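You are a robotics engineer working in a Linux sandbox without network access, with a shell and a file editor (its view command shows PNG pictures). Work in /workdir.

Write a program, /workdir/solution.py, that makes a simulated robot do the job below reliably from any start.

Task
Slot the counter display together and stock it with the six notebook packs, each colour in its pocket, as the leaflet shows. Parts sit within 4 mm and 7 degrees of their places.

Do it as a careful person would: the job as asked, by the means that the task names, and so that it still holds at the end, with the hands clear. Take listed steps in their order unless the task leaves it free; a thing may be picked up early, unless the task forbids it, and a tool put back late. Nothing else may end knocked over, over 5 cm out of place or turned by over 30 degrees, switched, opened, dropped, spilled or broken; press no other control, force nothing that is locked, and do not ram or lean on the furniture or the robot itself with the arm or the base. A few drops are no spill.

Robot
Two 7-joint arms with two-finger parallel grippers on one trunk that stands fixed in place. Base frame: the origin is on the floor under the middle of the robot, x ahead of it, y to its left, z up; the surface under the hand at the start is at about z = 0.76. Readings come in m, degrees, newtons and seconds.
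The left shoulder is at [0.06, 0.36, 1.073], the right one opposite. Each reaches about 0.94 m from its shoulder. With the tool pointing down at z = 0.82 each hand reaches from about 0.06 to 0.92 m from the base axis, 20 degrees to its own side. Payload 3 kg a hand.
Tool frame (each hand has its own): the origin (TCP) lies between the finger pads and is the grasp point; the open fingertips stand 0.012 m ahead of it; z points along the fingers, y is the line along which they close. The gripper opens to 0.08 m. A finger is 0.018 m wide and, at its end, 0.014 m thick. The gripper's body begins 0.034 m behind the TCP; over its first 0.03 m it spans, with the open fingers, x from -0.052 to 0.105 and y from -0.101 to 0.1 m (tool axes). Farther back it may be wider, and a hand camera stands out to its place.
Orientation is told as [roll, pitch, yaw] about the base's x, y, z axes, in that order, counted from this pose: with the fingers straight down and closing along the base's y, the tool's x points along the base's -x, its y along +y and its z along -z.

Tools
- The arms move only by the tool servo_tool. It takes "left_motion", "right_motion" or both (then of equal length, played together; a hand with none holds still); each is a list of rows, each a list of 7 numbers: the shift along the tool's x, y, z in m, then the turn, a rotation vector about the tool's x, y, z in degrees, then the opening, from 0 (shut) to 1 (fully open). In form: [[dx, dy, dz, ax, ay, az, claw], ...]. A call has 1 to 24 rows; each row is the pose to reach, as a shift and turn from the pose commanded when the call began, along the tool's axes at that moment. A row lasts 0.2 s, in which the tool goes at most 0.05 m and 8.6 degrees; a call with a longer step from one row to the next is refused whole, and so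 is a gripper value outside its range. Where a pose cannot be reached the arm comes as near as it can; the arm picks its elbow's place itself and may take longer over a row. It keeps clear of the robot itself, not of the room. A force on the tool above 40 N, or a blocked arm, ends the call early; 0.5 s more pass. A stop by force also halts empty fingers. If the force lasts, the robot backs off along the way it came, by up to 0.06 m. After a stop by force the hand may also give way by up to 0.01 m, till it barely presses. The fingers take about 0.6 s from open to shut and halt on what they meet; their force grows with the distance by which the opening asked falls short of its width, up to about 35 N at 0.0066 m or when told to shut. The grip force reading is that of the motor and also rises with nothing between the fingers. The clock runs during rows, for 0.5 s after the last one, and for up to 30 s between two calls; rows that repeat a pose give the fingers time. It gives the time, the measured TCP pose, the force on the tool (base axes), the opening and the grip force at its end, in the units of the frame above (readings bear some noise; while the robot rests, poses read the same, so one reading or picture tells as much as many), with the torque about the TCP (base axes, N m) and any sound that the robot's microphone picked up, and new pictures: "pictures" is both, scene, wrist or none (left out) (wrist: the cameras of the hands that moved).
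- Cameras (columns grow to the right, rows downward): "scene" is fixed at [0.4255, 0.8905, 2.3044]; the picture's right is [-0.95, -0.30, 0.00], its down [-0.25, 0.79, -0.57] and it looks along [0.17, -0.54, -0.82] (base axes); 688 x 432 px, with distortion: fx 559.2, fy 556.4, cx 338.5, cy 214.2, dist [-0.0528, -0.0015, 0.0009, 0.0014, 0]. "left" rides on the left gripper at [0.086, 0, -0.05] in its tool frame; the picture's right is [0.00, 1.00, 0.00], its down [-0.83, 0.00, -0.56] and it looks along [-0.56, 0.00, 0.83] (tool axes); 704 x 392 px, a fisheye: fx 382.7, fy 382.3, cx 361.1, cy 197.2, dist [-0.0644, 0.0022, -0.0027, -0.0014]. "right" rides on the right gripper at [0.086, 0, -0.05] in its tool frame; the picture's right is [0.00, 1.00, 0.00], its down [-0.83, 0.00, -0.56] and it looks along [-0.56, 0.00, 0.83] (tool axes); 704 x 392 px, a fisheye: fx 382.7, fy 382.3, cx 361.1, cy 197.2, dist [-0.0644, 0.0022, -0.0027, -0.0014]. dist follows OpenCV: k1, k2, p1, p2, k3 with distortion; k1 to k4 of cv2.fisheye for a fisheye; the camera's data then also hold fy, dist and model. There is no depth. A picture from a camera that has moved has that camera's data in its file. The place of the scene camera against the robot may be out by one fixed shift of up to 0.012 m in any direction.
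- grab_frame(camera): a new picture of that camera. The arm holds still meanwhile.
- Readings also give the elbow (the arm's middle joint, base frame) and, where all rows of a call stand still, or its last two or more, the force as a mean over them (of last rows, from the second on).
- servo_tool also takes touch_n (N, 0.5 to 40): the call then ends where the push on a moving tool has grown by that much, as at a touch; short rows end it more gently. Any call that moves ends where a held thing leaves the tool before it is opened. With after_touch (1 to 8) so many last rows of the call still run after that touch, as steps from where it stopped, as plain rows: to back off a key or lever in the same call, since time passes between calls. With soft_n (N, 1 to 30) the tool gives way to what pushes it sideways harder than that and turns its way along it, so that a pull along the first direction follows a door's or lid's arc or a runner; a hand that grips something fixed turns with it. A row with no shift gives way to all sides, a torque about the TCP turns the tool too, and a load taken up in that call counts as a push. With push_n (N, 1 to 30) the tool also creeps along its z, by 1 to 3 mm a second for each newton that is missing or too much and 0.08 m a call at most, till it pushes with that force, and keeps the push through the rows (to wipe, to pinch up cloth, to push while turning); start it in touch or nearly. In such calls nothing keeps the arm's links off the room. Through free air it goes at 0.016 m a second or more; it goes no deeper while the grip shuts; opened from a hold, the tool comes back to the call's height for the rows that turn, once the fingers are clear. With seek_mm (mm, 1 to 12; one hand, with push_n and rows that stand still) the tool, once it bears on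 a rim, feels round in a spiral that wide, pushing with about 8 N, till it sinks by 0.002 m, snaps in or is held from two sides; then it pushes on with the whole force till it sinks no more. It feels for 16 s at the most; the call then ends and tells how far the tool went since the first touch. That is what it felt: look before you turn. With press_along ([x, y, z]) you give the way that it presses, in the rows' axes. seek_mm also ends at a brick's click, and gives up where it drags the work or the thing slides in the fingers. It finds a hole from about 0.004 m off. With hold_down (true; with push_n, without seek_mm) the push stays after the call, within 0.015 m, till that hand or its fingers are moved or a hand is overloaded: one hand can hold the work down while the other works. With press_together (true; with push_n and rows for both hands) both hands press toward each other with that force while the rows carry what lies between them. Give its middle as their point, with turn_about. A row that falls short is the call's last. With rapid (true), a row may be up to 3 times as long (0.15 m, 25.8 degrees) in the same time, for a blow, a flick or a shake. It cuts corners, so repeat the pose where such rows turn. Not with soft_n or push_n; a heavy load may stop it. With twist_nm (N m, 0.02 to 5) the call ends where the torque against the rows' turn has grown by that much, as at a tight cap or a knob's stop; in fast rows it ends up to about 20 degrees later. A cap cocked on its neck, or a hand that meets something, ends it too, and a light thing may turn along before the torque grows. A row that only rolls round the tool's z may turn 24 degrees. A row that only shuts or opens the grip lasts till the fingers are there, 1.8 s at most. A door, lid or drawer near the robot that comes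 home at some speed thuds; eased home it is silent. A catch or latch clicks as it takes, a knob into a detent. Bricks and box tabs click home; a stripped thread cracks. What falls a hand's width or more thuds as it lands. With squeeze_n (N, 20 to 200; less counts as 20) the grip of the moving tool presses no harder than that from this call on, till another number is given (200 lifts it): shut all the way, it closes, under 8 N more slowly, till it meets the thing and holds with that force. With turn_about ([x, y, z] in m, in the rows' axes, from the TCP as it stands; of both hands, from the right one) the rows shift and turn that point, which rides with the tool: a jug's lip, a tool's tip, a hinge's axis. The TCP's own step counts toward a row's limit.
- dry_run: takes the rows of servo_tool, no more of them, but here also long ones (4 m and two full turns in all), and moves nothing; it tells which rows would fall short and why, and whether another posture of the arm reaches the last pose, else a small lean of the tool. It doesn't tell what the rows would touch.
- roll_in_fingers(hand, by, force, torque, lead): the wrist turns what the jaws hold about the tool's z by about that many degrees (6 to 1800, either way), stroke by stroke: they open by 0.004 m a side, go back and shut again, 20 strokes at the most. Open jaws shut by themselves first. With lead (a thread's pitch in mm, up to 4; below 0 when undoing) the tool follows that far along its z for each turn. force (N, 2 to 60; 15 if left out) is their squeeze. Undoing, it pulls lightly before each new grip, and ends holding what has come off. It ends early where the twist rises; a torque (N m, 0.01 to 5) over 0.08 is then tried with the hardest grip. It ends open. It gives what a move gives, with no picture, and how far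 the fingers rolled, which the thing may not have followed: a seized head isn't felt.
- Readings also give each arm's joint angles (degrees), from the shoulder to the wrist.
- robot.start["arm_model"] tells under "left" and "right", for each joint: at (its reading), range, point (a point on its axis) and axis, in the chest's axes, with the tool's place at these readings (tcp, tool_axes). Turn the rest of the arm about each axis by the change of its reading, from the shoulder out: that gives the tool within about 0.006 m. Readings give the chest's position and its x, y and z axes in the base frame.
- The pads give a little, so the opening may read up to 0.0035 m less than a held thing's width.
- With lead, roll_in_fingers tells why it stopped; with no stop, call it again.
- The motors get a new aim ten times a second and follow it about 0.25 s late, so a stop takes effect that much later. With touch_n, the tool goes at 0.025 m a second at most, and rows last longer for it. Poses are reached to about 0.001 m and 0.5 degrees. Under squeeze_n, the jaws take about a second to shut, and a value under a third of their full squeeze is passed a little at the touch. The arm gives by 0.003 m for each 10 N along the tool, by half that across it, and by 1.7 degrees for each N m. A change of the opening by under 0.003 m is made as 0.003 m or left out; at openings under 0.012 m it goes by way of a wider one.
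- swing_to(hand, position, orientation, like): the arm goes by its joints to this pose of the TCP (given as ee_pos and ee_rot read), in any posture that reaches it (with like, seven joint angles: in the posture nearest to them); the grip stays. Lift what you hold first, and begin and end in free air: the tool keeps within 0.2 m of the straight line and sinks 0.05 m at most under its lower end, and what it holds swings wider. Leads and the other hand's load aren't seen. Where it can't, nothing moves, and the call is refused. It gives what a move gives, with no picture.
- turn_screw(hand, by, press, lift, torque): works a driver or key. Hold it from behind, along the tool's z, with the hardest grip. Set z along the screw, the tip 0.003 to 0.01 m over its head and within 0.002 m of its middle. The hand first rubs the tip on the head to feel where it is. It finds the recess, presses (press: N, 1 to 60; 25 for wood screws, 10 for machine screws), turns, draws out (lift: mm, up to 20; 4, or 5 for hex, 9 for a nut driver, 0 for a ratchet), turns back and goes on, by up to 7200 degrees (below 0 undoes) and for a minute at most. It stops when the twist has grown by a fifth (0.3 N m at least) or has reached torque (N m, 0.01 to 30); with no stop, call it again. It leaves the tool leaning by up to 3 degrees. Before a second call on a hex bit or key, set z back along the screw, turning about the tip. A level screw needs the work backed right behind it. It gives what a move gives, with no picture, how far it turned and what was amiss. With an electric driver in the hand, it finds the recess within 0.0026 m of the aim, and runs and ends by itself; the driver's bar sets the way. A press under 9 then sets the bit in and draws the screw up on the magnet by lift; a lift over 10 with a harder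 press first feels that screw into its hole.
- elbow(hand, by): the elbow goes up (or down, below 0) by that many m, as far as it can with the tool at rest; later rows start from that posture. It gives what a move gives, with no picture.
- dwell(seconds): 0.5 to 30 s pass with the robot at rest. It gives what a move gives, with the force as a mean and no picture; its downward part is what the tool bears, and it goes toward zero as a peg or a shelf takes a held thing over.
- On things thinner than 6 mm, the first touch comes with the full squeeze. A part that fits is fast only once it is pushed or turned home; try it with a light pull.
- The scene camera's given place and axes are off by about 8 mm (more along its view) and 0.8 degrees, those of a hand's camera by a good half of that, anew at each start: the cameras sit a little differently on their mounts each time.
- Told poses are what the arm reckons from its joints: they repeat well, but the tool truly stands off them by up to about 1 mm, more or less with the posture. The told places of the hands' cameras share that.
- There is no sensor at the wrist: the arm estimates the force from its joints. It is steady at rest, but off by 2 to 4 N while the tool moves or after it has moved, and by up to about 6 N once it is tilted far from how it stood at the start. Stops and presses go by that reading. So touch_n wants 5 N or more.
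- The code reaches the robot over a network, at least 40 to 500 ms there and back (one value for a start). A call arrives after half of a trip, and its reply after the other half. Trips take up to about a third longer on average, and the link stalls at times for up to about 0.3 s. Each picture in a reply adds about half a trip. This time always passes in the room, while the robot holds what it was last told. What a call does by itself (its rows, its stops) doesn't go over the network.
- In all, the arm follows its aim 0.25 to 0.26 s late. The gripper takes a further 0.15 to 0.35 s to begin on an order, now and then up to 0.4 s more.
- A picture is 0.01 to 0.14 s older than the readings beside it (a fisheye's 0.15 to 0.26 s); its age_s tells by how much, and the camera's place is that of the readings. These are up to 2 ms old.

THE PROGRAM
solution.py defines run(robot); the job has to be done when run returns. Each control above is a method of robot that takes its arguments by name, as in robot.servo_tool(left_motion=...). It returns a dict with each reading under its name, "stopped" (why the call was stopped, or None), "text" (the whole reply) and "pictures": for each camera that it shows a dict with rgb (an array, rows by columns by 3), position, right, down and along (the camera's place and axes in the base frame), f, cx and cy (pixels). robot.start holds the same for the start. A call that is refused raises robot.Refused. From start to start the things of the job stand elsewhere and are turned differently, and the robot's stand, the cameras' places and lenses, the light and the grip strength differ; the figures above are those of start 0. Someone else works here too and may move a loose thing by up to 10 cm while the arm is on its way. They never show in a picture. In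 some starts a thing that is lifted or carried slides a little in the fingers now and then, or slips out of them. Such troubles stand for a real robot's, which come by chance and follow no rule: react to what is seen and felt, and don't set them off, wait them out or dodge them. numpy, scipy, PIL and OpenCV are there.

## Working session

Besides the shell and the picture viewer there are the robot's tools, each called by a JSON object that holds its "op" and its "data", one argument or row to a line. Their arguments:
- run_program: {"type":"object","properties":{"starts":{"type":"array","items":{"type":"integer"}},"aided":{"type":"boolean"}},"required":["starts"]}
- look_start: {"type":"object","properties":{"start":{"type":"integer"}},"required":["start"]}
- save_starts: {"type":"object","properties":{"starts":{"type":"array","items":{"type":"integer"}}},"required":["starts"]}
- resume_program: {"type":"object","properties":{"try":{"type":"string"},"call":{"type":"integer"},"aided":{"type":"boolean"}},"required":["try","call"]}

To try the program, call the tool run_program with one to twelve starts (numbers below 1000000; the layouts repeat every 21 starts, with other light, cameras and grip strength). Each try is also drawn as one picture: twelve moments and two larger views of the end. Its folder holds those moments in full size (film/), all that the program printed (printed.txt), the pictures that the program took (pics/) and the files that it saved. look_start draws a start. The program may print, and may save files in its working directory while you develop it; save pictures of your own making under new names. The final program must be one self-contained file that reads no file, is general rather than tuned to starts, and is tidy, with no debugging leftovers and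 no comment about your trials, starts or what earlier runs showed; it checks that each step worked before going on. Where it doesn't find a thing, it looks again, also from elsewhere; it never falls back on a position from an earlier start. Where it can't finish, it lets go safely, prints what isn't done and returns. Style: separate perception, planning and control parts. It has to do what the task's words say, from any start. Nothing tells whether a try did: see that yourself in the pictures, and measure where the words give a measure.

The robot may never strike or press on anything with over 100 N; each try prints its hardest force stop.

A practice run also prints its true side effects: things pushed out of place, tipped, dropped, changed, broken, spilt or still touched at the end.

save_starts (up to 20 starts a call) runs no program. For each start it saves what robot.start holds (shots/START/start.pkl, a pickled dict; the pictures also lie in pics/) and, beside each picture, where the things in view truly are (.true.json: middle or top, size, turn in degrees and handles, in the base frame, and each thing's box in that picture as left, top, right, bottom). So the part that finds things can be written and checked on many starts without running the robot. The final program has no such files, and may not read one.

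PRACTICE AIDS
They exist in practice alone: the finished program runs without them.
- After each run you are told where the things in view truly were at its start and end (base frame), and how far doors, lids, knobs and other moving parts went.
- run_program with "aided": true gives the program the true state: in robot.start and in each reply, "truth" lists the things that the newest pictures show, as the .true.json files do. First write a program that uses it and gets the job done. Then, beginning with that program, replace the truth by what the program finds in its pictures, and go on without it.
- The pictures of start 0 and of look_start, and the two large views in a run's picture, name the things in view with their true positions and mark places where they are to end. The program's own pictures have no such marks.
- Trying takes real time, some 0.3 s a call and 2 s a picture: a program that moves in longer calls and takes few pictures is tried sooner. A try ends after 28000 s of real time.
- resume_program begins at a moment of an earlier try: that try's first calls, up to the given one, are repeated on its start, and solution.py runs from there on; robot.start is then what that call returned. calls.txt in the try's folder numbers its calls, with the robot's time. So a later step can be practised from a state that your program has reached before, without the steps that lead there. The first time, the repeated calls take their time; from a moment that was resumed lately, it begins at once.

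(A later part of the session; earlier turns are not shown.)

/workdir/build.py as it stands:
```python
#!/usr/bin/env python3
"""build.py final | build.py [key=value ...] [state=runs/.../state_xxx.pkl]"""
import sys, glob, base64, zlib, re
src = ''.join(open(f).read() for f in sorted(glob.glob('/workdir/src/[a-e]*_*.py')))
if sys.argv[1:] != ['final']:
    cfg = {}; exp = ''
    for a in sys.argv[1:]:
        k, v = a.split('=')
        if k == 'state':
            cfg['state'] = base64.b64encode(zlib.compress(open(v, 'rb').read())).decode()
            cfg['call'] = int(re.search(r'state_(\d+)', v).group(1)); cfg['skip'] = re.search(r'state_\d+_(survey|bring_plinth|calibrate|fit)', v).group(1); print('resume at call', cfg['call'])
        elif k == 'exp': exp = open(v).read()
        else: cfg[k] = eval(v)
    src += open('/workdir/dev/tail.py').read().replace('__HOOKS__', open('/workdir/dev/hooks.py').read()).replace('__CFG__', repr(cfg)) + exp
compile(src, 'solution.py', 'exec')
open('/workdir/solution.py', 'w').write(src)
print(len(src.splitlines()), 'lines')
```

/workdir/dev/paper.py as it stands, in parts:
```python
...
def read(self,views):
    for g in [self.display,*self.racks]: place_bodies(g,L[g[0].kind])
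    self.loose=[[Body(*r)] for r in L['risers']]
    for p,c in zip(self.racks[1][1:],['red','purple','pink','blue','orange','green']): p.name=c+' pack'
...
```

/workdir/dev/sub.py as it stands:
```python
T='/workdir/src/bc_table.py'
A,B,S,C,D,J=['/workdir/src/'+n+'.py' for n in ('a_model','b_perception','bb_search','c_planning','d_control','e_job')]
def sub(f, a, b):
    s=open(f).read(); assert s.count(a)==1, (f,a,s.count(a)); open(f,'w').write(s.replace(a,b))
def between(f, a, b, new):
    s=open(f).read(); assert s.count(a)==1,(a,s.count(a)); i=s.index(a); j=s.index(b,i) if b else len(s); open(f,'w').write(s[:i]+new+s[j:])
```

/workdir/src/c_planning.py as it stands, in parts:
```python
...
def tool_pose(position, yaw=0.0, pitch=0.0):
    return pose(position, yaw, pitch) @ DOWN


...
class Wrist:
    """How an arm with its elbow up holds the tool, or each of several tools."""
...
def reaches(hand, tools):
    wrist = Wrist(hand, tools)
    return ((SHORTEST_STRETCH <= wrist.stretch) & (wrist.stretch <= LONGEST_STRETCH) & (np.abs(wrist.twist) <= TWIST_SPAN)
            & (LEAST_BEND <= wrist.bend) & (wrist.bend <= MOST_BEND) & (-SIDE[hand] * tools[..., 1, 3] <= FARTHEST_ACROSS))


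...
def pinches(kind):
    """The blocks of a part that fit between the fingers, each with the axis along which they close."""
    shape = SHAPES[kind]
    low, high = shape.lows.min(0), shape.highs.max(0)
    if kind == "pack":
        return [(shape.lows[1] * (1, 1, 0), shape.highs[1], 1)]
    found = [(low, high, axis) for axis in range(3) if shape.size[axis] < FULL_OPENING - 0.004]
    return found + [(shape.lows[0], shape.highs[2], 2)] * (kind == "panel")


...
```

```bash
            hand, group, before = grasp.hand, self.table.group_of(part), part.pose
            views = [self.look_from(hand, within_reach(hand, backed_off(part.pose @ grasp.grip, STAND_OFF)))]
            self.locate(group, views)
            distance, angle = gap_between(before @ grasp.grip, part.pose @ grasp.grip)
            if distance > 0.008 or angle > 5 or gap_between(self.arms.aim[hand], part.pose @ grasp.grip)[0] > 0.1:
                continue
            if part is not group[0] and not self.table.measure_racked(views, part):
                self.search_for(part)
            elif self.close_on(part, grasp):
                return hand
        raise Trouble(f"the {part.name} could not be gripped")

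    def close_on(self, part, grasp):
        """Goes in from the stand-off and grips. Fingers that take a thin part by its edges first
        feel for what it lies on."""
        arms, hand, tool = self.arms, grasp.hand, part.pose @ grasp.grip
        way_in = [within_reach(hand, backed_off(tool, back)) for back in np.linspace(grasp.depth + 0.011, 0, 10)]
        arms.set_opening(hand, grasp.gape)
        arms.straight(hand, way_in[0], 0.015)
        if not arms.follow({hand: way_in}, touch_n=8):
            arms.settle(hand, tool, np.zeros(3), 0.0006)
            if grasp.depth < PLATE and arms.probe(hand, np.outer(np.arange(1, 6) * 0.001, tool[:3, 2]), 6):
                arms.straight(hand, backed_off(arms.aim[hand], 0.0004))
            asked, squeeze = hold_for(part, grasp)
            arms.set_opening(hand, asked, squeeze)
            if max(asked + 0.002, grasp.width - 0.003) < arms.opening(hand) < grasp.width + 0.003:
                self.held[hand] = grasp.changed(part=part, cost=0.0)
                arms.gripping.add(hand)
                return True
            arms.set_opening(hand, grasp.gape)
        part.snags.append(grasp.grip)
        arms.straight(hand, within_reach(hand, backed_off(tool, STAND_OFF)), 0.015)
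        return False

    def lift_out(self, hand):
        part, tool = self.held[hand].part, self.arms.aim[hand]
        part.homes.append(part.pose)
        self.table.remove(part)
        shift = way_out(part, tool, self.movers(hand), self.table.scene())
        self.arms.straight(hand, within_reach(hand, pose(shift) @ tool), 0.008)

    def let_go(self, hand):
        hold = self.held.pop(hand)
        self.arms.gripping.discard(hand)
        self.arms.set_opening(hand, hold.gape)
        self.arms.straight(hand, within_reach(hand, backed_off(self.arms.aim[hand], hold.depth + 0.018)), 0.012)

    def hand_over(self, giver, goal):
        """The other hand takes the part over, with a grasp that suits the goal."""
        hold, taker = self.held[giver], OTHER[giver]
        part = hold.part
        meeting = plan_meeting(part, hold, [grasp for grasp, _ in goal.ways(all_grasps(part.kind))], self.table.scene())
        if meeting is None:
            raise Trouble(f"the {part.name} cannot be handed over")
        grasp, place = meeting
        self.rest(taker)
        self.go(giver, place @ hold.grip)
        for _ in range(3):
            part.pose = self.arms.tool(giver) @ inverse(hold.grip)
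            views = [self.look_from(taker, backed_off(part.pose @ grasp.grip, STAND_OFF)), self.view(giver)]
            before = part.pose
            if not self.table.measure_offered(views, part, self.arms.tool(giver)):
                raise Trouble(f"the {part.name} is not to be seen in the fingers")
            hold.grip = inverse(part.pose) @ self.arms.tool(giver)
            if gap_between(before @ grasp.grip, part.pose @ grasp.grip)[0] < 0.008 and self.close_on(part, grasp):
                self.let_go(giver)
                self.rest(giver)
                return
        raise Trouble(f"the {part.name} could not be handed over")

    def pick(self, part, goal):
        """Gets the part into a hand in a way that suits the goal. Returns that hand and the part's pose there."""
        if not self.held:
            self.lift_out(self.take(part, lambda: plan_pick(part, self.table.scene(), goal)))
        for _ in HANDS:
            (hand, hold), = self.held.items()
            for _, place in goal.ways([hold], least=0.0):
                return hand, place
            self.hand_over(hand, goal)
        raise Trouble(f"the {part.name} is held the wrong way")

    def put_down(self, hand, place):
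        hold = self.held[hand]
        self.go(hand, raised(place @ hold.grip, 0.035))
        self.lower(hand, 0.037)
        hold.part.pose = place
        self.table.loose.append([hold.part])
        self.let_go(hand)

    def put_aside(self, hand):
        """Puts what the hand holds on a free spot of the table, the way up that it is held."""
        hold = self.held[hand]
        held = self.arms.aim[hand] @ inverse(hold.grip)
        place = plan_aside(hold, held, self.table.scene())
        if place is None:
            raise Trouble(f"there is no room to put the {hold.part.name} down")
        self.put_down(hand, place)

    def free_hands(self):
        """After a step that went wrong: notes what has left the fingers, and takes empty hands into free air."""
        arms, table = self.arms, self.table
        for hand, hold in list(self.held.items()):
            if hold.part in table.scene():
                self.let_go(hand)
            elif not arms.holds(hand):
                del self.held[hand]
                arms.gripping.discard(hand)
                if not self.held:
                    hold.part.pose = arms.tool(hand) @ inverse(hold.grip)
                    table.lose(hold.part)
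        for hand in HANDS:
            if hand not in self.held:
                with suppress(FellShort):
                    for tool in (backed_off(arms.aim[hand], 0.04), raised(backed_off(arms.aim[hand], 0.04), 0.03)):
                        if tool[2, 3] < REST[hand][2, 3] + 0.1:
                            arms.straight(hand, within_reach(hand, tool), 0.015)

    # ---- Sliding things over the table

    def hover(self, tools, group):
        """Brings shut hands over these poses. Tells whether the group still stands as it did."""
        before = group[0].pose
        for hand in HANDS:
            if hand not in tools or len(tools) > 1 and hand == "right":
                self.rest(hand)
        for hand, tool in tools.items():
            self.arms.set_opening(hand, 0)
            self.go(hand, raised(tool, 0.05), make_way=False)
        self.locate(group, [self.view(hand) for hand in tools])
        distance, angle = gap_between(before, group[0].pose)
        return distance < 0.005 and angle < 2 and all(self.arms.claw[hand] == 0 for hand in tools)

    def rise_and_see(self, hands, group):
        aim = self.arms.aim
        self.arms.follow({hand: [raised(aim[hand], lift) for lift in (0.01, 0.04, 0.07, 0.1)] for hand in hands})
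        aim.update({hand: self.arms.tool(hand) for hand in hands})
        self.locate(group, [self.view(hand) for hand in hands], 0.03)

    def drag(self, group, hand, tools, newtons):
        """Draws a thing over the table with shut fingertips on its top."""
        arms = self.arms
        if self.hover({hand: tools[0]}, group):
            arms.straight(hand, raised(tools[0], 0.006))
            if self.lower(hand, 0.012, 6) > 0.001:
                start = arms.tool(hand)
                path = [pose(tool[:3, 3] - tools[0][:3, 3]) @ arms.aim[hand] for tool in tools]
                arms.follow({hand: path[:1] * 2 + path}, push_n=newtons)
                arms.aim[hand] = arms.tool(hand)
                move_bodies(group, pose((arms.tool(hand) - start)[:3, 3] * (1, 1, 0)))
            self.rise_and_see([hand], group)

    def nudge(self, part):
        plan = plan_nudge(part, self.table.scene())
        if plan is None:
            raise Trouble(f"the {part.name} is hemmed in")
        self.drag(self.table.group_of(part), *plan, 6)


class Job(Handling):
    """The leaflet's steps, and what has to be made ready for them."""

    def __init__(self, robot):
        super().__init__(robot)
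        self.steps = leaflet()
        self.site, self.homes = None, {}

    # ---- Making room

    def frame_at_site(self):
        return [Body("plinth", self.site), *self.table.display[1:],
                *(Body(step.name, self.site @ step.place) for step in self.steps_left()
                  if step.name == "panel" or step.name in BOARD_HEIGHT)]

    def clear_away(self, zone):
        """Sets aside the risers that stand in the zone, or where they could not be gripped later."""
        table, frame = self.table, self.frame_at_site()

        def fine(riser, others):
            place = next(step.place for step in self.steps if step.name == riser.kind)
            pocket = Goal(riser, self.site @ place, frame, POCKETED[riser.kind])
            return (clearance([Body(riser.kind, np.eye(4))], riser.pose, zone)[0] >= 0.02
                    and plan_grasp(riser, others + frame, pocket) is not None)

        def goals_for(riser):
            others = table.scene(without=[riser])
            low, high = sorted(rack[0].pose[1, 3] for rack in table.racks[:2])
            spots = table_spots(riser.middle, (low - 0.115, high + 0.25))
            rooms = clearance([Body(riser.kind, np.eye(4))], spots, [*others, *frame, *zone])
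            for margin, (spot, room) in itertools.product((0.05, 0.025), zip(spots, rooms)):
                if room >= margin and fine(Body(riser.kind, spot), others):
                    yield Goal(riser, spot, others)

        for _ in range(12):
            risers = [part for part, in table.loose if "riser" in part.kind
                      and not fine(part, table.scene(without=[part, *table.display]))]
            if not risers:
                return
            free = [riser for riser in risers if ways_to_take(riser, all_grasps(riser.kind), table.scene())]
            if not free:
                self.nudge(risers[0])
                continue
            riser = max(free, key=lambda body: (plan_grasp(body, table.scene()) is not None, body.middle[2]))
            goals = itertools.tee(itertools.islice(goals_for(riser), 40))
            goal = next(itertools.chain((goal for goal in goals[0] if plan_grasp(riser, table.scene(), goal)), goals[1]), None)
            if goal is None:
                raise Trouble(f"there is no room for the {riser.name}")
            self.put_down(*self.pick(riser, goal))
        raise Trouble("the risers could not be set aside")

    def bring_plinth(self):
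        """Slides the plinth to where both hands reach all of it, and turns it to face the robot."""
        table, plinth = self.table, self.table.display[0]
        self.site = plan_site(plinth, table.racked)
        for attempt in range(12):
            distance, angle = gap_between(plinth.pose, self.site)
            slack = 1 + attempt // 8
            if distance < slack * SITE_SHIFT and angle < slack * SITE_TURN:
                self.site = plinth.pose
                return
            self.clear_away(swept_by(plinth, self.site))
            if distance > SITE_SHIFT * (1 if angle < SITE_TURN else 1.6):
                self.drag_plinth()
            else:
                self.turn_plinth()
        raise Trouble("the plinth could not be brought within reach")

    def drag_plinth(self):
        display = self.table.display
        plan = plan_drag(display[0], self.site, self.table.scene(without=display))
        if plan is None:
            raise Trouble("no hand gets at the plinth")
        self.drag(display, *plan, 15)

    def turn_plinth(self):
        arms, display = self.arms, self.table.display
        plan = plan_turn(display[0], self.site, self.table.scene(without=display))
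        if plan is None:
            plan = plan_turn(display[0], self.site, self.table.racked)
            if plan is None:
                raise Trouble("there is no room to turn the plinth")
            hands = [body for grip in plan[0].values() for place in plan[1] for body in hand_bodies(place @ grip, 0)]
            self.clear_away(swept_by(display[0], self.site) + hands)
        grips, places = plan
        tools = {hand: places[0] @ grip for hand, grip in grips.items()}
        if not self.hover(tools, display):
            return
        down = {hand: [raised(tool, lift) for lift in np.linspace(0.045, 0, 10)] for hand, tool in tools.items()}
        if not arms.follow(down, touch_n=10):
            arms.carry_between([np.eye(4)] * 10)
            arms.carry_between([place @ inverse(places[0]) for place in places])
            place_bodies(display, places[-1])
            apart = unit(arms.tool("left")[:3, 3] - arms.tool("right")[:3, 3])
            arms.follow({hand: [pose(apart * SIDE[hand] * 0.008) @ arms.aim[hand]] * 2 for hand in HANDS})
        self.rise_and_see(HANDS, display)

    def calibrate(self):
        plinth, views = self.table.display[0], []
        for hand in HANDS:
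            for bearing, distance in ((0, 0.24), (85, 0.3), (160, 0.24), (60, 0.2)):
                views.append(self.look_at(hand, plinth.middle, (bearing, bearing - 20, bearing + 20),
                                          distances=distance + np.array([0, 0.04, 0.08, 0.14]), slants=((60, 0),)))
        self.locate(self.table.display, views)
        self.table.calibrate(views, [self.table.display])

    def slide_rack(self, rack, place):
        """Slides a rack over the table by the foremost part in it."""
        table = self.table
        self.clear_away([Body(rack[0].kind, place)])
        handle = min(rack[1:], key=lambda part: part.middle[0])

        def plan():
            goal = Goal(handle, place @ inverse(rack[0].pose) @ handle.pose, table.scene(without=rack))
            return plan_grasp(handle, table.scene(), goal) if handle in rack else None

        hand = self.take(handle, plan)
        motion = place @ inverse(rack[0].pose)
        self.arms.follow({hand: leg(hand, self.arms.aim[hand], motion @ self.arms.aim[hand], 0.005, 2)})
        move_bodies(rack, motion)
        self.let_go(hand)

    def pull_rack(self, rack):
        place = plan_pull(rack, self.table.scene(without=[*rack, *(part for part, in self.table.loose)]))
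        if place is not None:
            self.homes.setdefault(rack[0], rack[0].pose)
            self.slide_rack(rack, place)

    def return_racks(self):
        """A rack that was drawn far goes back as soon as its far parts are out."""
        for rack in self.table.racks:
            home = self.homes.get(rack[0])
            if home is not None and rack[0].kind != "post stand" and rack[1:] and all_in_reach(rack, home):
                if gap_between(rack[0].pose, home)[0] > 0.03:
                    self.slide_rack(rack, home)

    # ---- Fitting a part

    def goal_for(self, part, step):
        table = self.table
        return Goal(part, table.display[0].pose @ step.place, table.scene(), POCKETED.get(part.kind, 0.0))

    def choose(self, step):
        """The handiest part for the step, brought within reach if need be."""
        table = self.table

        def cost(part):
            return cost_of(plan_grasp(part, table.scene(), self.goal_for(part, step)))

        parts = [part for part in table.scene(without=table.display) if part.name == step.name]
        part = min(parts, key=lambda part: (part.kind != "panel" and cost(part), part.middle[0]))
        group = table.group_of(part)
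        if part is group[0]:
            if cost(part) == np.inf:
                self.clear_away([])
        elif part.kind == "post":
            if group[0] not in self.homes and max(map(cost, group[1:])) > POST_STRAIN:
                self.pull_rack(group)
        elif cost(part) == np.inf and not all_in_reach([group[0], part], group[0].pose):
            self.pull_rack(group)
        return part

    def height_over(self, hand, place):
        """How high the held part is over that place on the plinth."""
        return (self.arms.tool(hand) - self.table.display[0].pose @ place @ self.held[hand].grip)[2, 3]

    def carry_over(self, hand, place, lift):
        return self.table.display[0].pose @ raised(place, lift) @ self.held[hand].grip

    def measure_hold(self, hand, watcher):
        """Measures how the part sits in the fingers and where the display stands, from the holding
        hand's view and the other's."""
        hold, views, tool = self.held[hand], [self.view(hand), watcher], self.arms.tool(hand)
        hold.part.pose = tool @ inverse(hold.grip)
        self.locate(self.table.display, views, 0.004)
        if not self.table.measure_held(views, hold.part, tool):
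            raise Trouble(f"the {hold.part.name} is not to be seen in the fingers")
        hold.grip = inverse(hold.part.pose) @ tool

    def align(self, hand, place, lift):
        """Brings the held part that high over its place, till the pictures show it there."""
        part = self.held[hand].part
        foot = np.outer((-0.5, 0.5), part.shape.size * EX)
        for _ in range(3):
            self.measure_hold(hand, self.view(OTHER[hand]))
            goal = self.table.display[0].pose @ raised(place, lift)
            miss = np.abs(apply(goal, foot) - apply(part.pose, foot))[:, :2].max()
            self.arms.settle(hand, goal @ self.held[hand].grip, apply(inverse(self.held[hand].grip), foot[1]))
            if miss < 0.0012:
                return

    def feel_length(self, hand, place):
        """Sets a post's foot on the plinth beside its hole, to feel how far it reaches out of the fingers."""
        height, beside = self.height_over(hand, place), pose((-0.4 * place[0, 3], 0, SLOT_DEPTH)) @ place
        self.arms.straight(hand, self.carry_over(hand, beside, height - SLOT_DEPTH))
        if self.lower(hand, self.height_over(hand, beside) + 0.02) > 0.002:
            self.held[hand].grip = raised(self.held[hand].grip, self.height_over(hand, beside))
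        self.arms.straight(hand, self.carry_over(hand, beside, 0.015), 0.01)

    def insert(self, hand, place):
        """Brings the held part into its place, as far down as the fingers have room."""
        table, hold = self.table, self.held[hand]
        part, plinth = hold.part, table.display[0]
        entering = entering_pose(part.kind, place)
        low = lift_for([Body(part.kind, np.eye(4))], plinth.pose @ entering, table.display, 0.004) + 0.003 * (part.kind == "post")
        high = low + 0.04
        self.go(hand, self.carry_over(hand, entering, high))
        bearings = {"panel": (70, 55, 85), "post": (100, 115, 85)}.get(part.kind, (45, 30, 60))
        watcher = self.look_at(OTHER[hand], apply(plinth.pose @ entering, (0, 0, low + 0.02)), bearings)
        for attempt in range(4):
            self.measure_hold(hand, self.view(OTHER[hand]) if attempt else watcher)
            if attempt and part.kind == "post":
                self.feel_length(hand, place)
            self.arms.straight(hand, self.carry_over(hand, entering, max(low, self.height_over(hand, entering))))
            descent = leg(hand, self.arms.aim[hand], self.carry_over(hand, entering, low), 0.005)
            if not self.arms.follow({hand: descent}, touch_n=8):
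                self.align(hand, entering, low)
                drop = lift_for(hand_movers(hold.gape), self.carry_over(hand, place, 0), table.display, 0.0015)
                if drop > POCKETED.get(part.kind, 0.0) + 0.004:
                    raise Trouble(f"the {part.name} has slid in the fingers")
                if part.kind == "panel":
                    self.slot_in(hand, entering, place)
                elif part.kind in POCKETED:
                    self.slide_in(hand, place, drop)
                else:
                    self.work_in(hand, place, drop)
                if self.height_over(hand, place) < max(drop + 0.003, SEATED):
                    return drop
            self.arms.straight(hand, raised(self.arms.aim[hand], high - self.height_over(hand, entering)), 0.01)
        raise Trouble(f"the {part.name} does not go in")

    def work_in(self, hand, place, drop):
        """Lowers the held part into its place. Where it catches, it is wiggled under a light push."""
        part = self.held[hand].part
        for _ in range(4):
            height = self.height_over(hand, place)
            self.lower(hand, height - (drop or -0.0035), 8, [height - NOTCH_ENTRY] * (part.kind in BOARD_HEIGHT))
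            height = self.height_over(hand, place)
            if height < max(drop + 0.003, SEATED):
                return
            self.arms.wiggle(hand, raised(self.table.display[0].pose @ place, height), 0.002)
            if not max(drop + 0.003, SEATED) < self.height_over(hand, place) < height - 0.002:
                return

    def slide_in(self, hand, place, drop):
        """A pocket's back wall is higher than its front: the part keeps off that wall till it is
        past its top, and then goes down close along it."""
        arms = self.arms
        if self.lower(hand, min(0.011, self.height_over(hand, place) - drop)) < 0.002:
            arms.follow({hand: [pose(self.table.display[0].pose[:3, 1] * 0.002) @ arms.aim[hand]] * 2})
            if self.height_over(hand, place) > drop + 0.001:
                self.work_in(hand, place, drop)

    def slot_in(self, hand, entering, place):
        """A panel's back corner finds the slot first; then its foot follows and is levelled."""
        arms, across = self.arms, self.table.display[0].pose[:3, 0]
        grip, deep = self.held[hand].grip, SLOT_DEPTH - 0.012
        for width in (0, 0.003, 0.0045):
            if self.height_over(hand, entering) > deep + 0.003:
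                if width:
                    sweep = [across * width * share - 0.001 * EZ for share in np.sin(np.linspace(0, 2 * np.pi, 21))]
                    arms.follow({hand: [pose(shift) @ arms.aim[hand] for shift in sweep]})
                self.lower(hand, self.height_over(hand, entering) - deep, 6)
        if self.height_over(hand, entering) <= deep + 0.003:
            level = arms.aim[hand] @ inverse(entering @ grip) @ place @ grip
            arms.follow({hand: leg(hand, arms.aim[hand], level, 0.002, 0.8)})
            self.lower(hand, self.height_over(hand, place) + 0.0035)

    def release(self, hand, place, drop):
        """Lets the part go in its place. Where it has a way to slide yet, the fingers guide it."""
        hold = self.held[hand]
        hold.part.pose = self.table.display[0].pose @ place
        self.table.display.append(hold.part)
        if drop:
            self.arms.set_opening(hand, hold.width + 0.003)
        self.let_go(hand)
        self.arms.set_opening(hand, FULL_OPENING)

    def check(self, step, views):
        """Measures where the step's part has come to stand on the display."""
        self.locate(self.table.display, views, 0.004)
        if not (self.table.measure_fitted(views, step.part) and self.table.sits(step.part, step.place)):
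            self.table.lose(step.part)
            raise Trouble(f"the {step.name} does not sit in its place")

    def fit(self, step):
        if step not in self.steps_left():
            return
        for hand in HANDS:
            if self.arms.wound_up(hand) and hand not in self.held:
                self.rest(hand)
        if step.part is None:
            step.part = self.choose(step)
        hand, place = self.pick(step.part, self.goal_for(step.part, step))
        place = inverse(self.table.display[0].pose) @ place
        self.release(hand, place, self.insert(hand, place))
        self.check(step, [self.view(hand), self.view(OTHER[hand])])

    # ---- The whole job

    def steps_left(self):
        return [step for step in self.steps if step.part not in self.table.display]

    def recover(self):
        """Brings hands and beliefs back in order after a step that went wrong."""
        table = self.table
        self.free_hands()
        for hand, hold in list(self.held.items()):
            if hold.part not in [step.part for step in self.steps]:
                self.put_aside(hand)
        for part in list(table.lost):
            steps = [step for step in self.steps_left() if step.name == part.name]
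            part.homes += [table.display[0].pose @ step.place for step in steps]
            self.search_for(part)
            for step in steps:
                if table.sits(part, step.place):
                    for other in steps:
                        other.part = part if other is step else None
                    table.remove(part)
                    table.display.append(part)

    def persist(self, action, *arguments):
        """Does one thing, with fresh attempts where it goes wrong."""
        for attempt in range(ATTEMPTS):
            try:
                if attempt:
                    self.recover()
                return action(*arguments)
            except Trouble as trouble:
                if attempt == ATTEMPTS - 1:
                    raise
                print(f"Trying again: {trouble}.")

    def work(self):
        for action in (self.survey, self.bring_plinth, self.calibrate):
            self.persist(action)
        while self.steps_left():
            self.persist(self.fit, self.steps_left()[0])
            self.persist(self.return_racks)

    def finish(self):
        """Puts down what is still held, and takes the hands clear."""
        with suppress(Trouble):
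            self.free_hands()
        for hand in HANDS:
            with suppress(Trouble):
                if hand in self.held:
                    self.put_aside(hand)
                self.rest(hand)


def run(robot):
    job = Job(robot)
    try:
        job.work()
        print("The display is built and stocked.")
    except Trouble as trouble:
        print(f"Giving up: {trouble}. Not in place: {', '.join(step.name for step in job.steps_left())}.")
    job.finish()
EOF
python - <<'EOF'
exec(open('/workdir/dev/sub.py').read())
sub(J, "grasp, before = plan(), pose(part.middle) @ (part.pose * (1, 1, 1, 0) + np.diag([0, 0, 0, 1]))", "grasp = plan()")
sub(A, '''        self.snags = []                 # grips that did not work
''', '''        self.snags = []                 # grips that did not work
        self.homes = []                 # poses that it may fall into
''')
EOF
cat > src/bc_table.py <<'EOF'


# ---- What the pictures have shown so far

GOOD_FIT = 0.5


class Table:
    """What stands where. A group is a thing on the table, followed by the parts that it holds."""

    def __init__(self):
        self.mounts = {hand: np.eye(4) for hand in HANDS}
        self.display = loaded("plinth")
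        self.racks = [loaded("board rack", BOARD_RACK), loaded("pack rack", PACK_RACK),
                      loaded("post stand", POST_STAND)]
        self.loose, self.lost = [], []

    @property
    def groups(self):
        return [self.display, *self.racks, *self.loose]

    @property
    def racked(self):
        return [body for rack in self.racks for body in rack]

    def scene(self, without=()):
        return [body for group in self.groups for body in group if body not in without]

    def group_of(self, body):
        return next(group for group in self.groups if body in group)

    def remove(self, body):
        self.group_of(body).remove(body)
        self.loose = [group for group in self.loose if group]

    def lose(self, part):
        if part in self.scene():
            self.remove(part)
        if part not in self.lost:
            self.lost.append(part)

    def read(self, views):
        """Finds the whole kit. Returns the name of something that it could not find, if any."""
        scene = []
        for group in [self.display, *self.racks]:
            find(views, group, scene)
            scene += group
            if support(views, group, scene) < 0.7 * GOOD_FIT:
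                return group[0].kind
        self.loose = []
        self.calibrate(views, self.groups)
        wanted = ["low riser", "tall riser"] * 2
        while wanted:
            riser = find_loose(views, set(wanted), self.scene())
            if riser is None:
                return wanted[0]
            wanted.remove(riser.kind)
            self.loose.append([riser])
        self.calibrate(views, self.groups)
        packs = self.racks[1][1:]
        for pack, colour in zip(packs, pack_colours(views, packs, self.scene())):
            pack.name = f"{colour} pack"
        return None

    def calibrate(self, views, groups):
        """Finds how each camera truly sits on its hand, from its views of things of known shape."""
        mounts = {hand: Freedom([view for view in views if view.hand == hand], [0.003, 0.003, 0.008] + [0.4] * 3)
                  for hand in HANDS}
        for view in views:
            view.pose = view.told @ self.mounts[view.hand]
        refine(views, [body for group in groups for body in group], self.scene(),
               [*mounts.values(), *map(on_table, groups), *unsteady(views)], (6, 4, 2.5, 2))
        for hand, freedom in mounts.items():
            self.mounts[hand] = self.mounts[hand] @ step_pose(freedom.moved)

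    def confirm(self, views, group, span=0.012, held=()):
        """Looks for a group near where it was. Tells whether it is there."""
        flat, scene = laid_flat(group[0]), [*self.scene(), *held]
        before = group[0].pose if flat is None else flat
        place_bodies(group, before)
        search(views, group, scene, pose(group[0].middle), [span, span, 0, 0, 0, 300 * span], budget=1500)
        freedom = on_table(group) if flat is not None else Freedom(group, [0.003, 0.003, 0.001, 1, 1, 3], pose(group[0].middle))
        refine(views, group, scene, [freedom, *unsteady(views)])
        if support(views, group, scene) >= GOOD_FIT:
            return True
        place_bodies(group, before)
        return False

    def find_again(self, views, group):
        """Looks far and wide for a rack or the display, when it is no longer where it was."""
        before, others = group[0].pose, self.scene(without=group)
        starts = [before @ pose((x, y, 0), yaw) for x, y, yaw in
                  itertools.product((-0.08, 0, 0.08), (-0.08, 0, 0.08), (-30, 0, 30))]
        for look in (lambda: hunt(views, group, others, starts, 0.04, 15), lambda: find(views, group, others)):
            look()
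            if support(views, group, self.scene()) >= GOOD_FIT:
                return True
            place_bodies(group, before)
        return False

    def find_lost(self, views, part, near):
        """Looks for a lost part in any pose, once the things round it are made sure of."""
        for group in self.groups:
            if np.linalg.norm((group[0].middle - near)[:2]) < 0.3:
                self.confirm(views, group, 0.006)
        if not find_fallen(views, part, self.scene(), near):
            return False
        part.snags = []
        self.lost.remove(part)
        self.loose.append([part])
        return True

    def measure_part(self, views, part, spread, spans):
        """Fits one part on its own, beside the group that it stands in."""
        fit = fit_near(views, part, [], self.scene(), part.pose, spans, lambda: [Freedom([part], spread, part.pose)])
        return fit >= 0.8 * GOOD_FIT

    def measure_racked(self, views, part):
        return self.measure_part(views, part, [0.001, 0.0007, 0, 1, 0, 0.5], (0.004, 0, 0, 4.5, 0, 0))

    def measure_fitted(self, views, part):
        return self.measure_part(views, part, [0.002, 0.001, 0.0005, 1, 0.5, 0.5], (0.003, 0.002, 0, 0, 0, 0))

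    def measure_held(self, views, part, tool):
        """Fits a held part and the display at once; the first view is that of the holding hand.
        A post shows too little of its ends to tell how high it is held."""
        frame, ends = pose(tool[:3, 3] - part.pose[:3, 3]) @ part.pose, part.kind != "post"
        fit = fit_near(views, part, self.display, [*self.scene(), part], frame,
                       [0.012 * ends, 0.002, 0.028 * ends, 0, 12, 0],
                       lambda: [Freedom([part], [0.001 + 0.002 * ends, 0.001, 0.003 * ends, 0.4, 3, 0.4], frame),
                                Freedom(self.display, [0.002, 0.002, 0.001, 0.15, 0.15, 0.5], self.display[0].pose),
                                *unsteady(views[1:], 0.001, 0.3)])
        return fit >= 0.8 * GOOD_FIT

    def measure_offered(self, views, part, tool):
        """Fits a part that one hand offers to the other; it may have slid between the pads."""
        fit = fit_near(views, part, [], [*self.scene(), part], tool, [0.015, 0, 0.02, 0, 12, 0],
                       lambda: [Freedom([part], [0.003, 0.001, 0.003, 1, 3, 1], tool), *unsteady(views[1:], 0.001, 0.3)])
        return fit >= 0.8 * GOOD_FIT

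    def sits(self, part, place):
        """Whether the part is in that place on the plinth."""
        middle = pose(part.shape.middle)
        gaps = (gap_between(self.display[0].pose @ place @ turn @ middle, part.pose @ middle) for turn in turns_of(part))
        return any(distance < 0.006 and angle < 6 for distance, angle in gaps)
EOF
python - <<'EOF'
exec(open('/workdir/dev/sub.py').read())
between(S, 'def find_fallen(', None, '''def find_fallen(views, part, scene, near):
    """Looks for a part in any pose, near that point or in one of its homes. Tells whether it was found."""
    sketches, fits, last = [Sketch(view, scene, colours_of(part)) for view in views], [], part.pose
    middle, body = pose(part.shape.middle), [Body(part.kind, np.eye(4))]
    for part.pose in [*part.homes, *likely_poses(sketches, part.shape, near, 8)]:
        refine(views, [part], scene, [Freedom([part], [0.004] * 3 + [4] * 3, part.pose @ middle)], (5, 3, 2))
        drawn = sum(sketch.score(part.shape.edges, part.pose[None])[0] for sketch in sketches) / len(views)
        room, fit = clearance(body, part.pose, [*scene, TABLE])[0], support(views, [part], scene)
        fits.append((fit + drawn - 50 * max(0, abs(room) - 0.0025), part.pose))
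    merit, part.pose = max(fits, key=lambda result: result[0], default=(0, last))
    part.pose = right_way_round(views, part, scene, last) if merit >= FALLEN_FIT else last
    return merit >= FALLEN_FIT
''')
sub(C, '''def looking_pose(''', '''def entering_pose(kind, place):
    """How a part goes down toward its place: a panel with its back corner first, and a part for
    a pocket a little off the back wall."""
    if kind == "panel":
        corner = pose((0.07, 0, 0))
        return place @ corner @ pose(pitch=2.5) @ inverse(corner)
    return pose((0, -0.0015 * (kind in POCKETED), 0)) @ place


def looking_pose(''')
sub(C, '''STAND_PULL, STAND_TURN = 0.04, 20.0             # well short of putting it out of place
''', '''def plan_aside(hold, held, scene):
    """A free spot for a part that is held in that pose, with its lowest face on the table."""
    up = held[:3, np.argmax(np.abs(held[2, :3]))]
    level = step_pose([0, 0, 0, *Rotation.align_vectors([EZ], [up * np.sign(up[2])])[0].as_rotvec(degrees=True)]) @ held
    middle, lowest = apply(level, hold.part.shape.middle), apply(level, hold.part.shape.corners)[:, 2].min()
    places = np.array(table_spots(middle, (-0.6, 0.6))) @ pose((-middle[0], -middle[1], -lowest)) @ level
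    rooms = clearance([Body(hold.part.kind, np.eye(4))], places, scene)
    return next((place for margin in (0.055, 0.02) for place in places[rooms >= margin]
                 if usable([hold], place, scene)), None)


STAND_PULL, STAND_TURN = 0.04, 20.0             # well short of putting it out of place
POST_STRAIN = 0.5                               # the cost of a grasp that makes it worth while
''')
sub(D, '''        stopped = self.follow({hand: [pose(shift) @ self.aim[hand] for shift in shifts]}, touch_n=newtons)
        return stopped is not None''', '''        return self.follow({hand: [pose(shift) @ self.aim[hand] for shift in shifts]}, touch_n=newtons) is not None''')
sub('/workdir/dev/sub.py', "A,B,S,C,D,J=", "T='/workdir/src/bc_table.py'\nA,B,S,C,D,J=")
EOF
cat > dev/paper.py <<'EOF'
# kinematic dry run of the whole job with perfect perception
exec(open('/workdir/dev/lib.py').read())
LAY=pickle.load(open('/workdir/dev/layouts.pkl','rb'))
for s,p in {0:(.8946,-.356,-87),1:(.970,-.366,-99),9:(.933,-.388,-115),6:(.90,-.40,-110),15:(.93,-.40,-80),19:(.91,-.43,-100)}.items(): LAY[s]['post stand']=pose((*p[:2],.76),p[2])
class Fake:
    class Refused(Exception): pass
    def __init__(s,st):
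        s.start=st; s.T={h:pose(st[h+'_ee_pos'])@DOWN for h in HANDS}; s.w={h:.08 for h in HANDS}; s.n=0; s.rows=0; s.pics=0; s.worst=(1,''); s.grab={}
    def servo_tool(s,**kw):
        s.n+=1
        for h in HANDS:
            rows=kw.get(h+'_motion')
            if rows:
                P=[s.T[h]]+[s.T[h]@step_pose(r[:6]) for r in rows]; s.rows+=len(rows)
                for a,b in zip(P,P[1:]):
                    d,an=gap_between(a,b); assert d<=.05 and an<=8.6,(d,an)
                    W=Wrist(h,b)
                    for bad,tag in ((W.stretch>.7145,'REACH'),(abs(W.twist)>162,'TWIST'),(not 10<W.bend<145,'BEND')):
                        if bad and log[-1:]!=[tag]: log.append(tag)
                s.T[h]=rigid(P[-1]); s.w[h]=rows[-1][6]*.08
                if h in s.grab: s.w[h]=max(s.w[h],s.grab[h])
                if h in job.held: s.w[h]=max(s.w[h],job.held[h].width)
        if s.n>12:
            c=clearance(hand_movers(.08),inverse(s.T['right'])@s.T['left'],hand_movers(.08))[0]
            if c<.02: log.append('HANDS%.0f'%(c*1e3))
        out={'stopped':None}
        for h in HANDS:
            out.update({h+'_ee_pos':s.T[h][:3,3],h+'_ee_rot':Rotation.from_matrix((s.T[h]@DOWN)[:3,:3]).as_euler('xyz',degrees=True),h+'_gripper_width':s.w[h],h+'_contact_force':[0,0,10],h+'_joint angles':[0]*7})
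        return out
def view(self,hand): fake.pics+=1; return None
Handling.view=view
def read(self,views):
    for g in [self.display,*self.racks]: place_bodies(g,L[g[0].kind])
    self.loose=[[Body(*r)] for r in L['risers']]
    for p,c in zip(self.racks[1][1:],['red','purple','pink','blue','orange','green']): p.name=c+' pack'
Table.read=read; Table.calibrate=lambda *a:None; Table.confirm=Table.measure_part=Table.measure_held=Table.measure_offered=lambda *a,**k:True
co=Handling.close_on
def close_on(self,part,g):
    fake.grab={g.hand:g.width}; r=co(self,part,g); fake.grab={}
    pt=tilt_of(part.pose@g.grip); cam=apply(g.grip,CAMERA_IN_TOOL)
    log.append(f"{part.name.replace(' ','')[:6]}:{g.hand[0]}{g.grip[0,3]*1e3:.0f}d{g.depth*1e3:.0f}"+(f"p{pt:.0f}{'u' if cam[2]>g.grip[2,3]+.045 else 'd'}" if pt>1 else '')+(f"c{g.cost:.1f}" if g.cost>1.5 or part.kind=='post' else ''))
    return r
Handling.close_on=close_on
pr=Job.slide_rack
def pull(self,r,g): log.append('S%.0f/%.0f['%(gap_between(g,r[0].pose)[0]*1e3,gap_between(g,r[0].pose)[1])); pr(self,r,g); log.append(']')
Job.slide_rack=pull
dp=Handling.drag
def drag(self,g,h,t,n): log.append('d%s%d'%(h[0],len(t))); dp(self,g,h,t,n)
Handling.drag=drag
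lo=Handling.lower
Handling.lower=lambda self,h,d,*a: (lo(self,h,d,*a)+(0.004 if d==0.012 else 0))
pt=plan_turn
def plan_turn(*a):
    r=pt(*a); log.append('turn%.0f'%turn_to(r[1][0],r[1][-1]) if r else 'NOTURN'); return r
nu=Handling.nudge
def nudge(self,r): b=r.pose; nu(self,r); log.append('NUDGE%.0f'%(gap_between(b,r.pose)[0]*1e3))
Handling.nudge=nudge
ho=Handling.hand_over
def hand_over(self,*a): log.append('OVER'); ho(self,*a)
Handling.hand_over=hand_over
rl=Job.release
def release(self,h,p,d):
    if d: log.append('v%.0f'%(d*1e3))
    rl(self,h,p,d)
Job.release=release
ro=route
def route(*a):
    p,r=ro(*a)
    if r<.001: log.append('room%.0f'%(r*1e3))
    return p,r
ATTEMPTS=1
def setup(s):
    global L,fake,job,log
    L=LAY[s]; fake=Fake(pickle.load(open(f'/workdir/shots/{s}/start.pkl','rb'))); job=Job(fake); log=[]
if __name__=='__main__':
  for s in map(int,sys.argv[1:]):
    setup(s); t=time.time()
    try: job.work(); job.finish()
    except Trouble as e: log.append('TROUBLE '+str(e))
    print(s,job.site[:2,3],' '.join(log),f'| {fake.n} calls {fake.pics} pics {time.time()-t:.0f}s',flush=True)
EOF
cd dev && python paper.py 0 2>&1 | tail -20
```

```text
Traceback (most recent call last):
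  File "/workdir/dev/paper.py", line 78, in <module>
    try: job.work(); job.finish()
         ~~~~~~~~^^
  File "solution", line 2594, in work
  File "solution", line 2586, in persist
  File "solution", line 2320, in bring_plinth
  File "solution", line 2298, in clear_away
  File "solution", line 1503, in all_grasps
  File "solution", line 1487, in pinches
IndexError: index 2 is out of bounds for axis 0 with size 1
```

```bash
cd /workdir && python - <<'EOF'
exec(open('/workdir/dev/sub.py').read())
sub(C, '''    return found + [(shape.lows[0], shape.highs[2], 2)] * (kind == "panel")''', '''    return found + [(shape.lows[0], shape.highs[2], 2)] if kind == "panel" else found''')
EOF
cd dev && python paper.py 0 2>&1 | tail -20; cd ..; python build.py final
```

```text
0 [ 0.53 -0.05] tallri:r-30d40p20d lowris:r0d24 dl20 NOTURN NOTURN TROUBLE there is no room to turn the plinth | 43 calls 9 pics 3s
2617 lines
```

```bash
cd /workdir/dev && diff <(sed -n '/^def plan_turn/,/^def plan_nudge/p' ../src_026/c_planning.py) <(sed -n '/^def plan_turn/,/^def plan_nudge/p' ../src/c_planning.py); sed -n '/^def free_run/,/^def plan_drag/p;/^def wrist/,/^def within_reach/p' ../src_026/c_planning.py; python - <<'EOF'
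exec(open('/workdir/dev/lib.py').read())
for p in [(0.4,0.1,0.79),(0.53,0.1,0.79),(0.65,0.1,0.79),(0.4,0.3,0.79),(0.8,0.3,0.79)]:
    for yaw in (0,90,180,-90):
        t=tool_pose(p,yaw); w=Wrist('left',t); print(p,yaw,w.stretch,w.twist,w.bend,reaches('left',t))
EOF
```

```text
def wrist(hand, tool):
    """The wrist's distance from the shoulder and the last joint's angle, with the elbow up."""
    axis = tool[:3, 2]
    forearm = flange = tool[:3, 3] - WRIST_TO_TCP * axis - SHOULDER[hand]
    for _ in range(2):
        out = unit(forearm - (forearm @ axis) * axis)
        centre = flange - WRIST_OFFSET * out
        length = np.linalg.norm(centre)
        cosine = (length ** 2 + FOREARM ** 2 - UPPER_ARM ** 2) / (2 * length * FOREARM)
        droop = np.arccos(min(cosine, 1.0)) + np.radians(FOREARM_KINK)
        under = unit(centre * centre[2] / length ** 2 - EZ)
        forearm = centre / length * np.cos(droop) + under * np.sin(droop)
    twist = SIDE[hand] * np.degrees(np.arctan2(-out @ tool[:3, 1], -out @ tool[:3, 0]))
    return length, TWIST_MIDDLE + wrap(twist - TWIST_MIDDLE)


def reaches(hand, tool):
    length, twist = wrist(hand, tool)
    return (SHORTEST_STRETCH <= length <= LONGEST_STRETCH and abs(twist - TWIST_MIDDLE) <= TWIST_SPAN
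            and -SIDE[hand] * tool[1, 3] <= FARTHEST_ACROSS)


def within_reach(hand, tool):
def free_run(hand, tools, scene):
    """The first of these poses, as far as the shut hand has reach and room."""
    tools = list(itertools.takewhile(lambda tool: reaches(hand, tool), tools))
    return tools and tools[:np.argmin(np.r_[clearance(hand_movers(0.0), tools, scene, 0.01) >= 0.008, False])]


def plan_drag(plinth, site, scene):
(0.4, 0.1, 0.79) 0 0.3484088264556524 82.40535663140855 13.533534155099916 False
(0.4, 0.1, 0.79) 90 0.3484088264556524 172.40535663140855 13.533534155099916 False
(0.4, 0.1, 0.79) 180 0.3484088264556524 -97.59464336859145 13.533534155099916 False
(0.4, 0.1, 0.79) -90 0.3484088264556524 -7.59464336859142 13.533534155099916 False
(0.53, 0.1, 0.79) 0 0.45550689898831354 73.9509952074668 23.8673199478844 True
(0.53, 0.1, 0.79) 90 0.45550689898831354 163.9509952074668 23.8673199478844 False
(0.53, 0.1, 0.79) 180 0.45550689898831354 -106.0490047925332 23.8673199478844 True
(0.53, 0.1, 0.79) -90 0.45550689898831354 -16.049004792533196 23.8673199478844 True
(0.65, 0.1, 0.79) 0 0.5619113361986064 68.78203042322139 35.62798869703374 True
(0.65, 0.1, 0.79) 90 0.5619113361986064 158.78203042322139 35.62798869703374 False
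(0.65, 0.1, 0.79) 180 0.5619113361986064 -111.21796957677861 35.62798869703374 True
(0.65, 0.1, 0.79) -90 0.5619113361986064 -21.217969576778614 35.62798869703374 True
(0.4, 0.3, 0.79) 0 0.26824499755681397 55.00797980144134 6.113651075602976 False
(0.4, 0.3, 0.79) 90 0.26824499755681397 145.00797980144137 6.113651075602976 False
(0.4, 0.3, 0.79) 180 0.26824499755681397 -124.99202019855869 6.113651075602976 False
(0.4, 0.3, 0.79) -90 0.26824499755681397 -34.992020198558635 6.113651075602976 False
(0.8, 0.3, 0.79) 0 0.6588266791800216 49.635463426902646 49.91108587067667 True
(0.8, 0.3, 0.79) 90 0.6588266791800216 139.63546342690262 49.91108587067667 True
(0.8, 0.3, 0.79) 180 0.6588266791800216 -130.36453657309738 49.91108587067667 True
(0.8, 0.3, 0.79) -90 0.6588266791800216 -40.364536573097354 49.91108587067667 True
```

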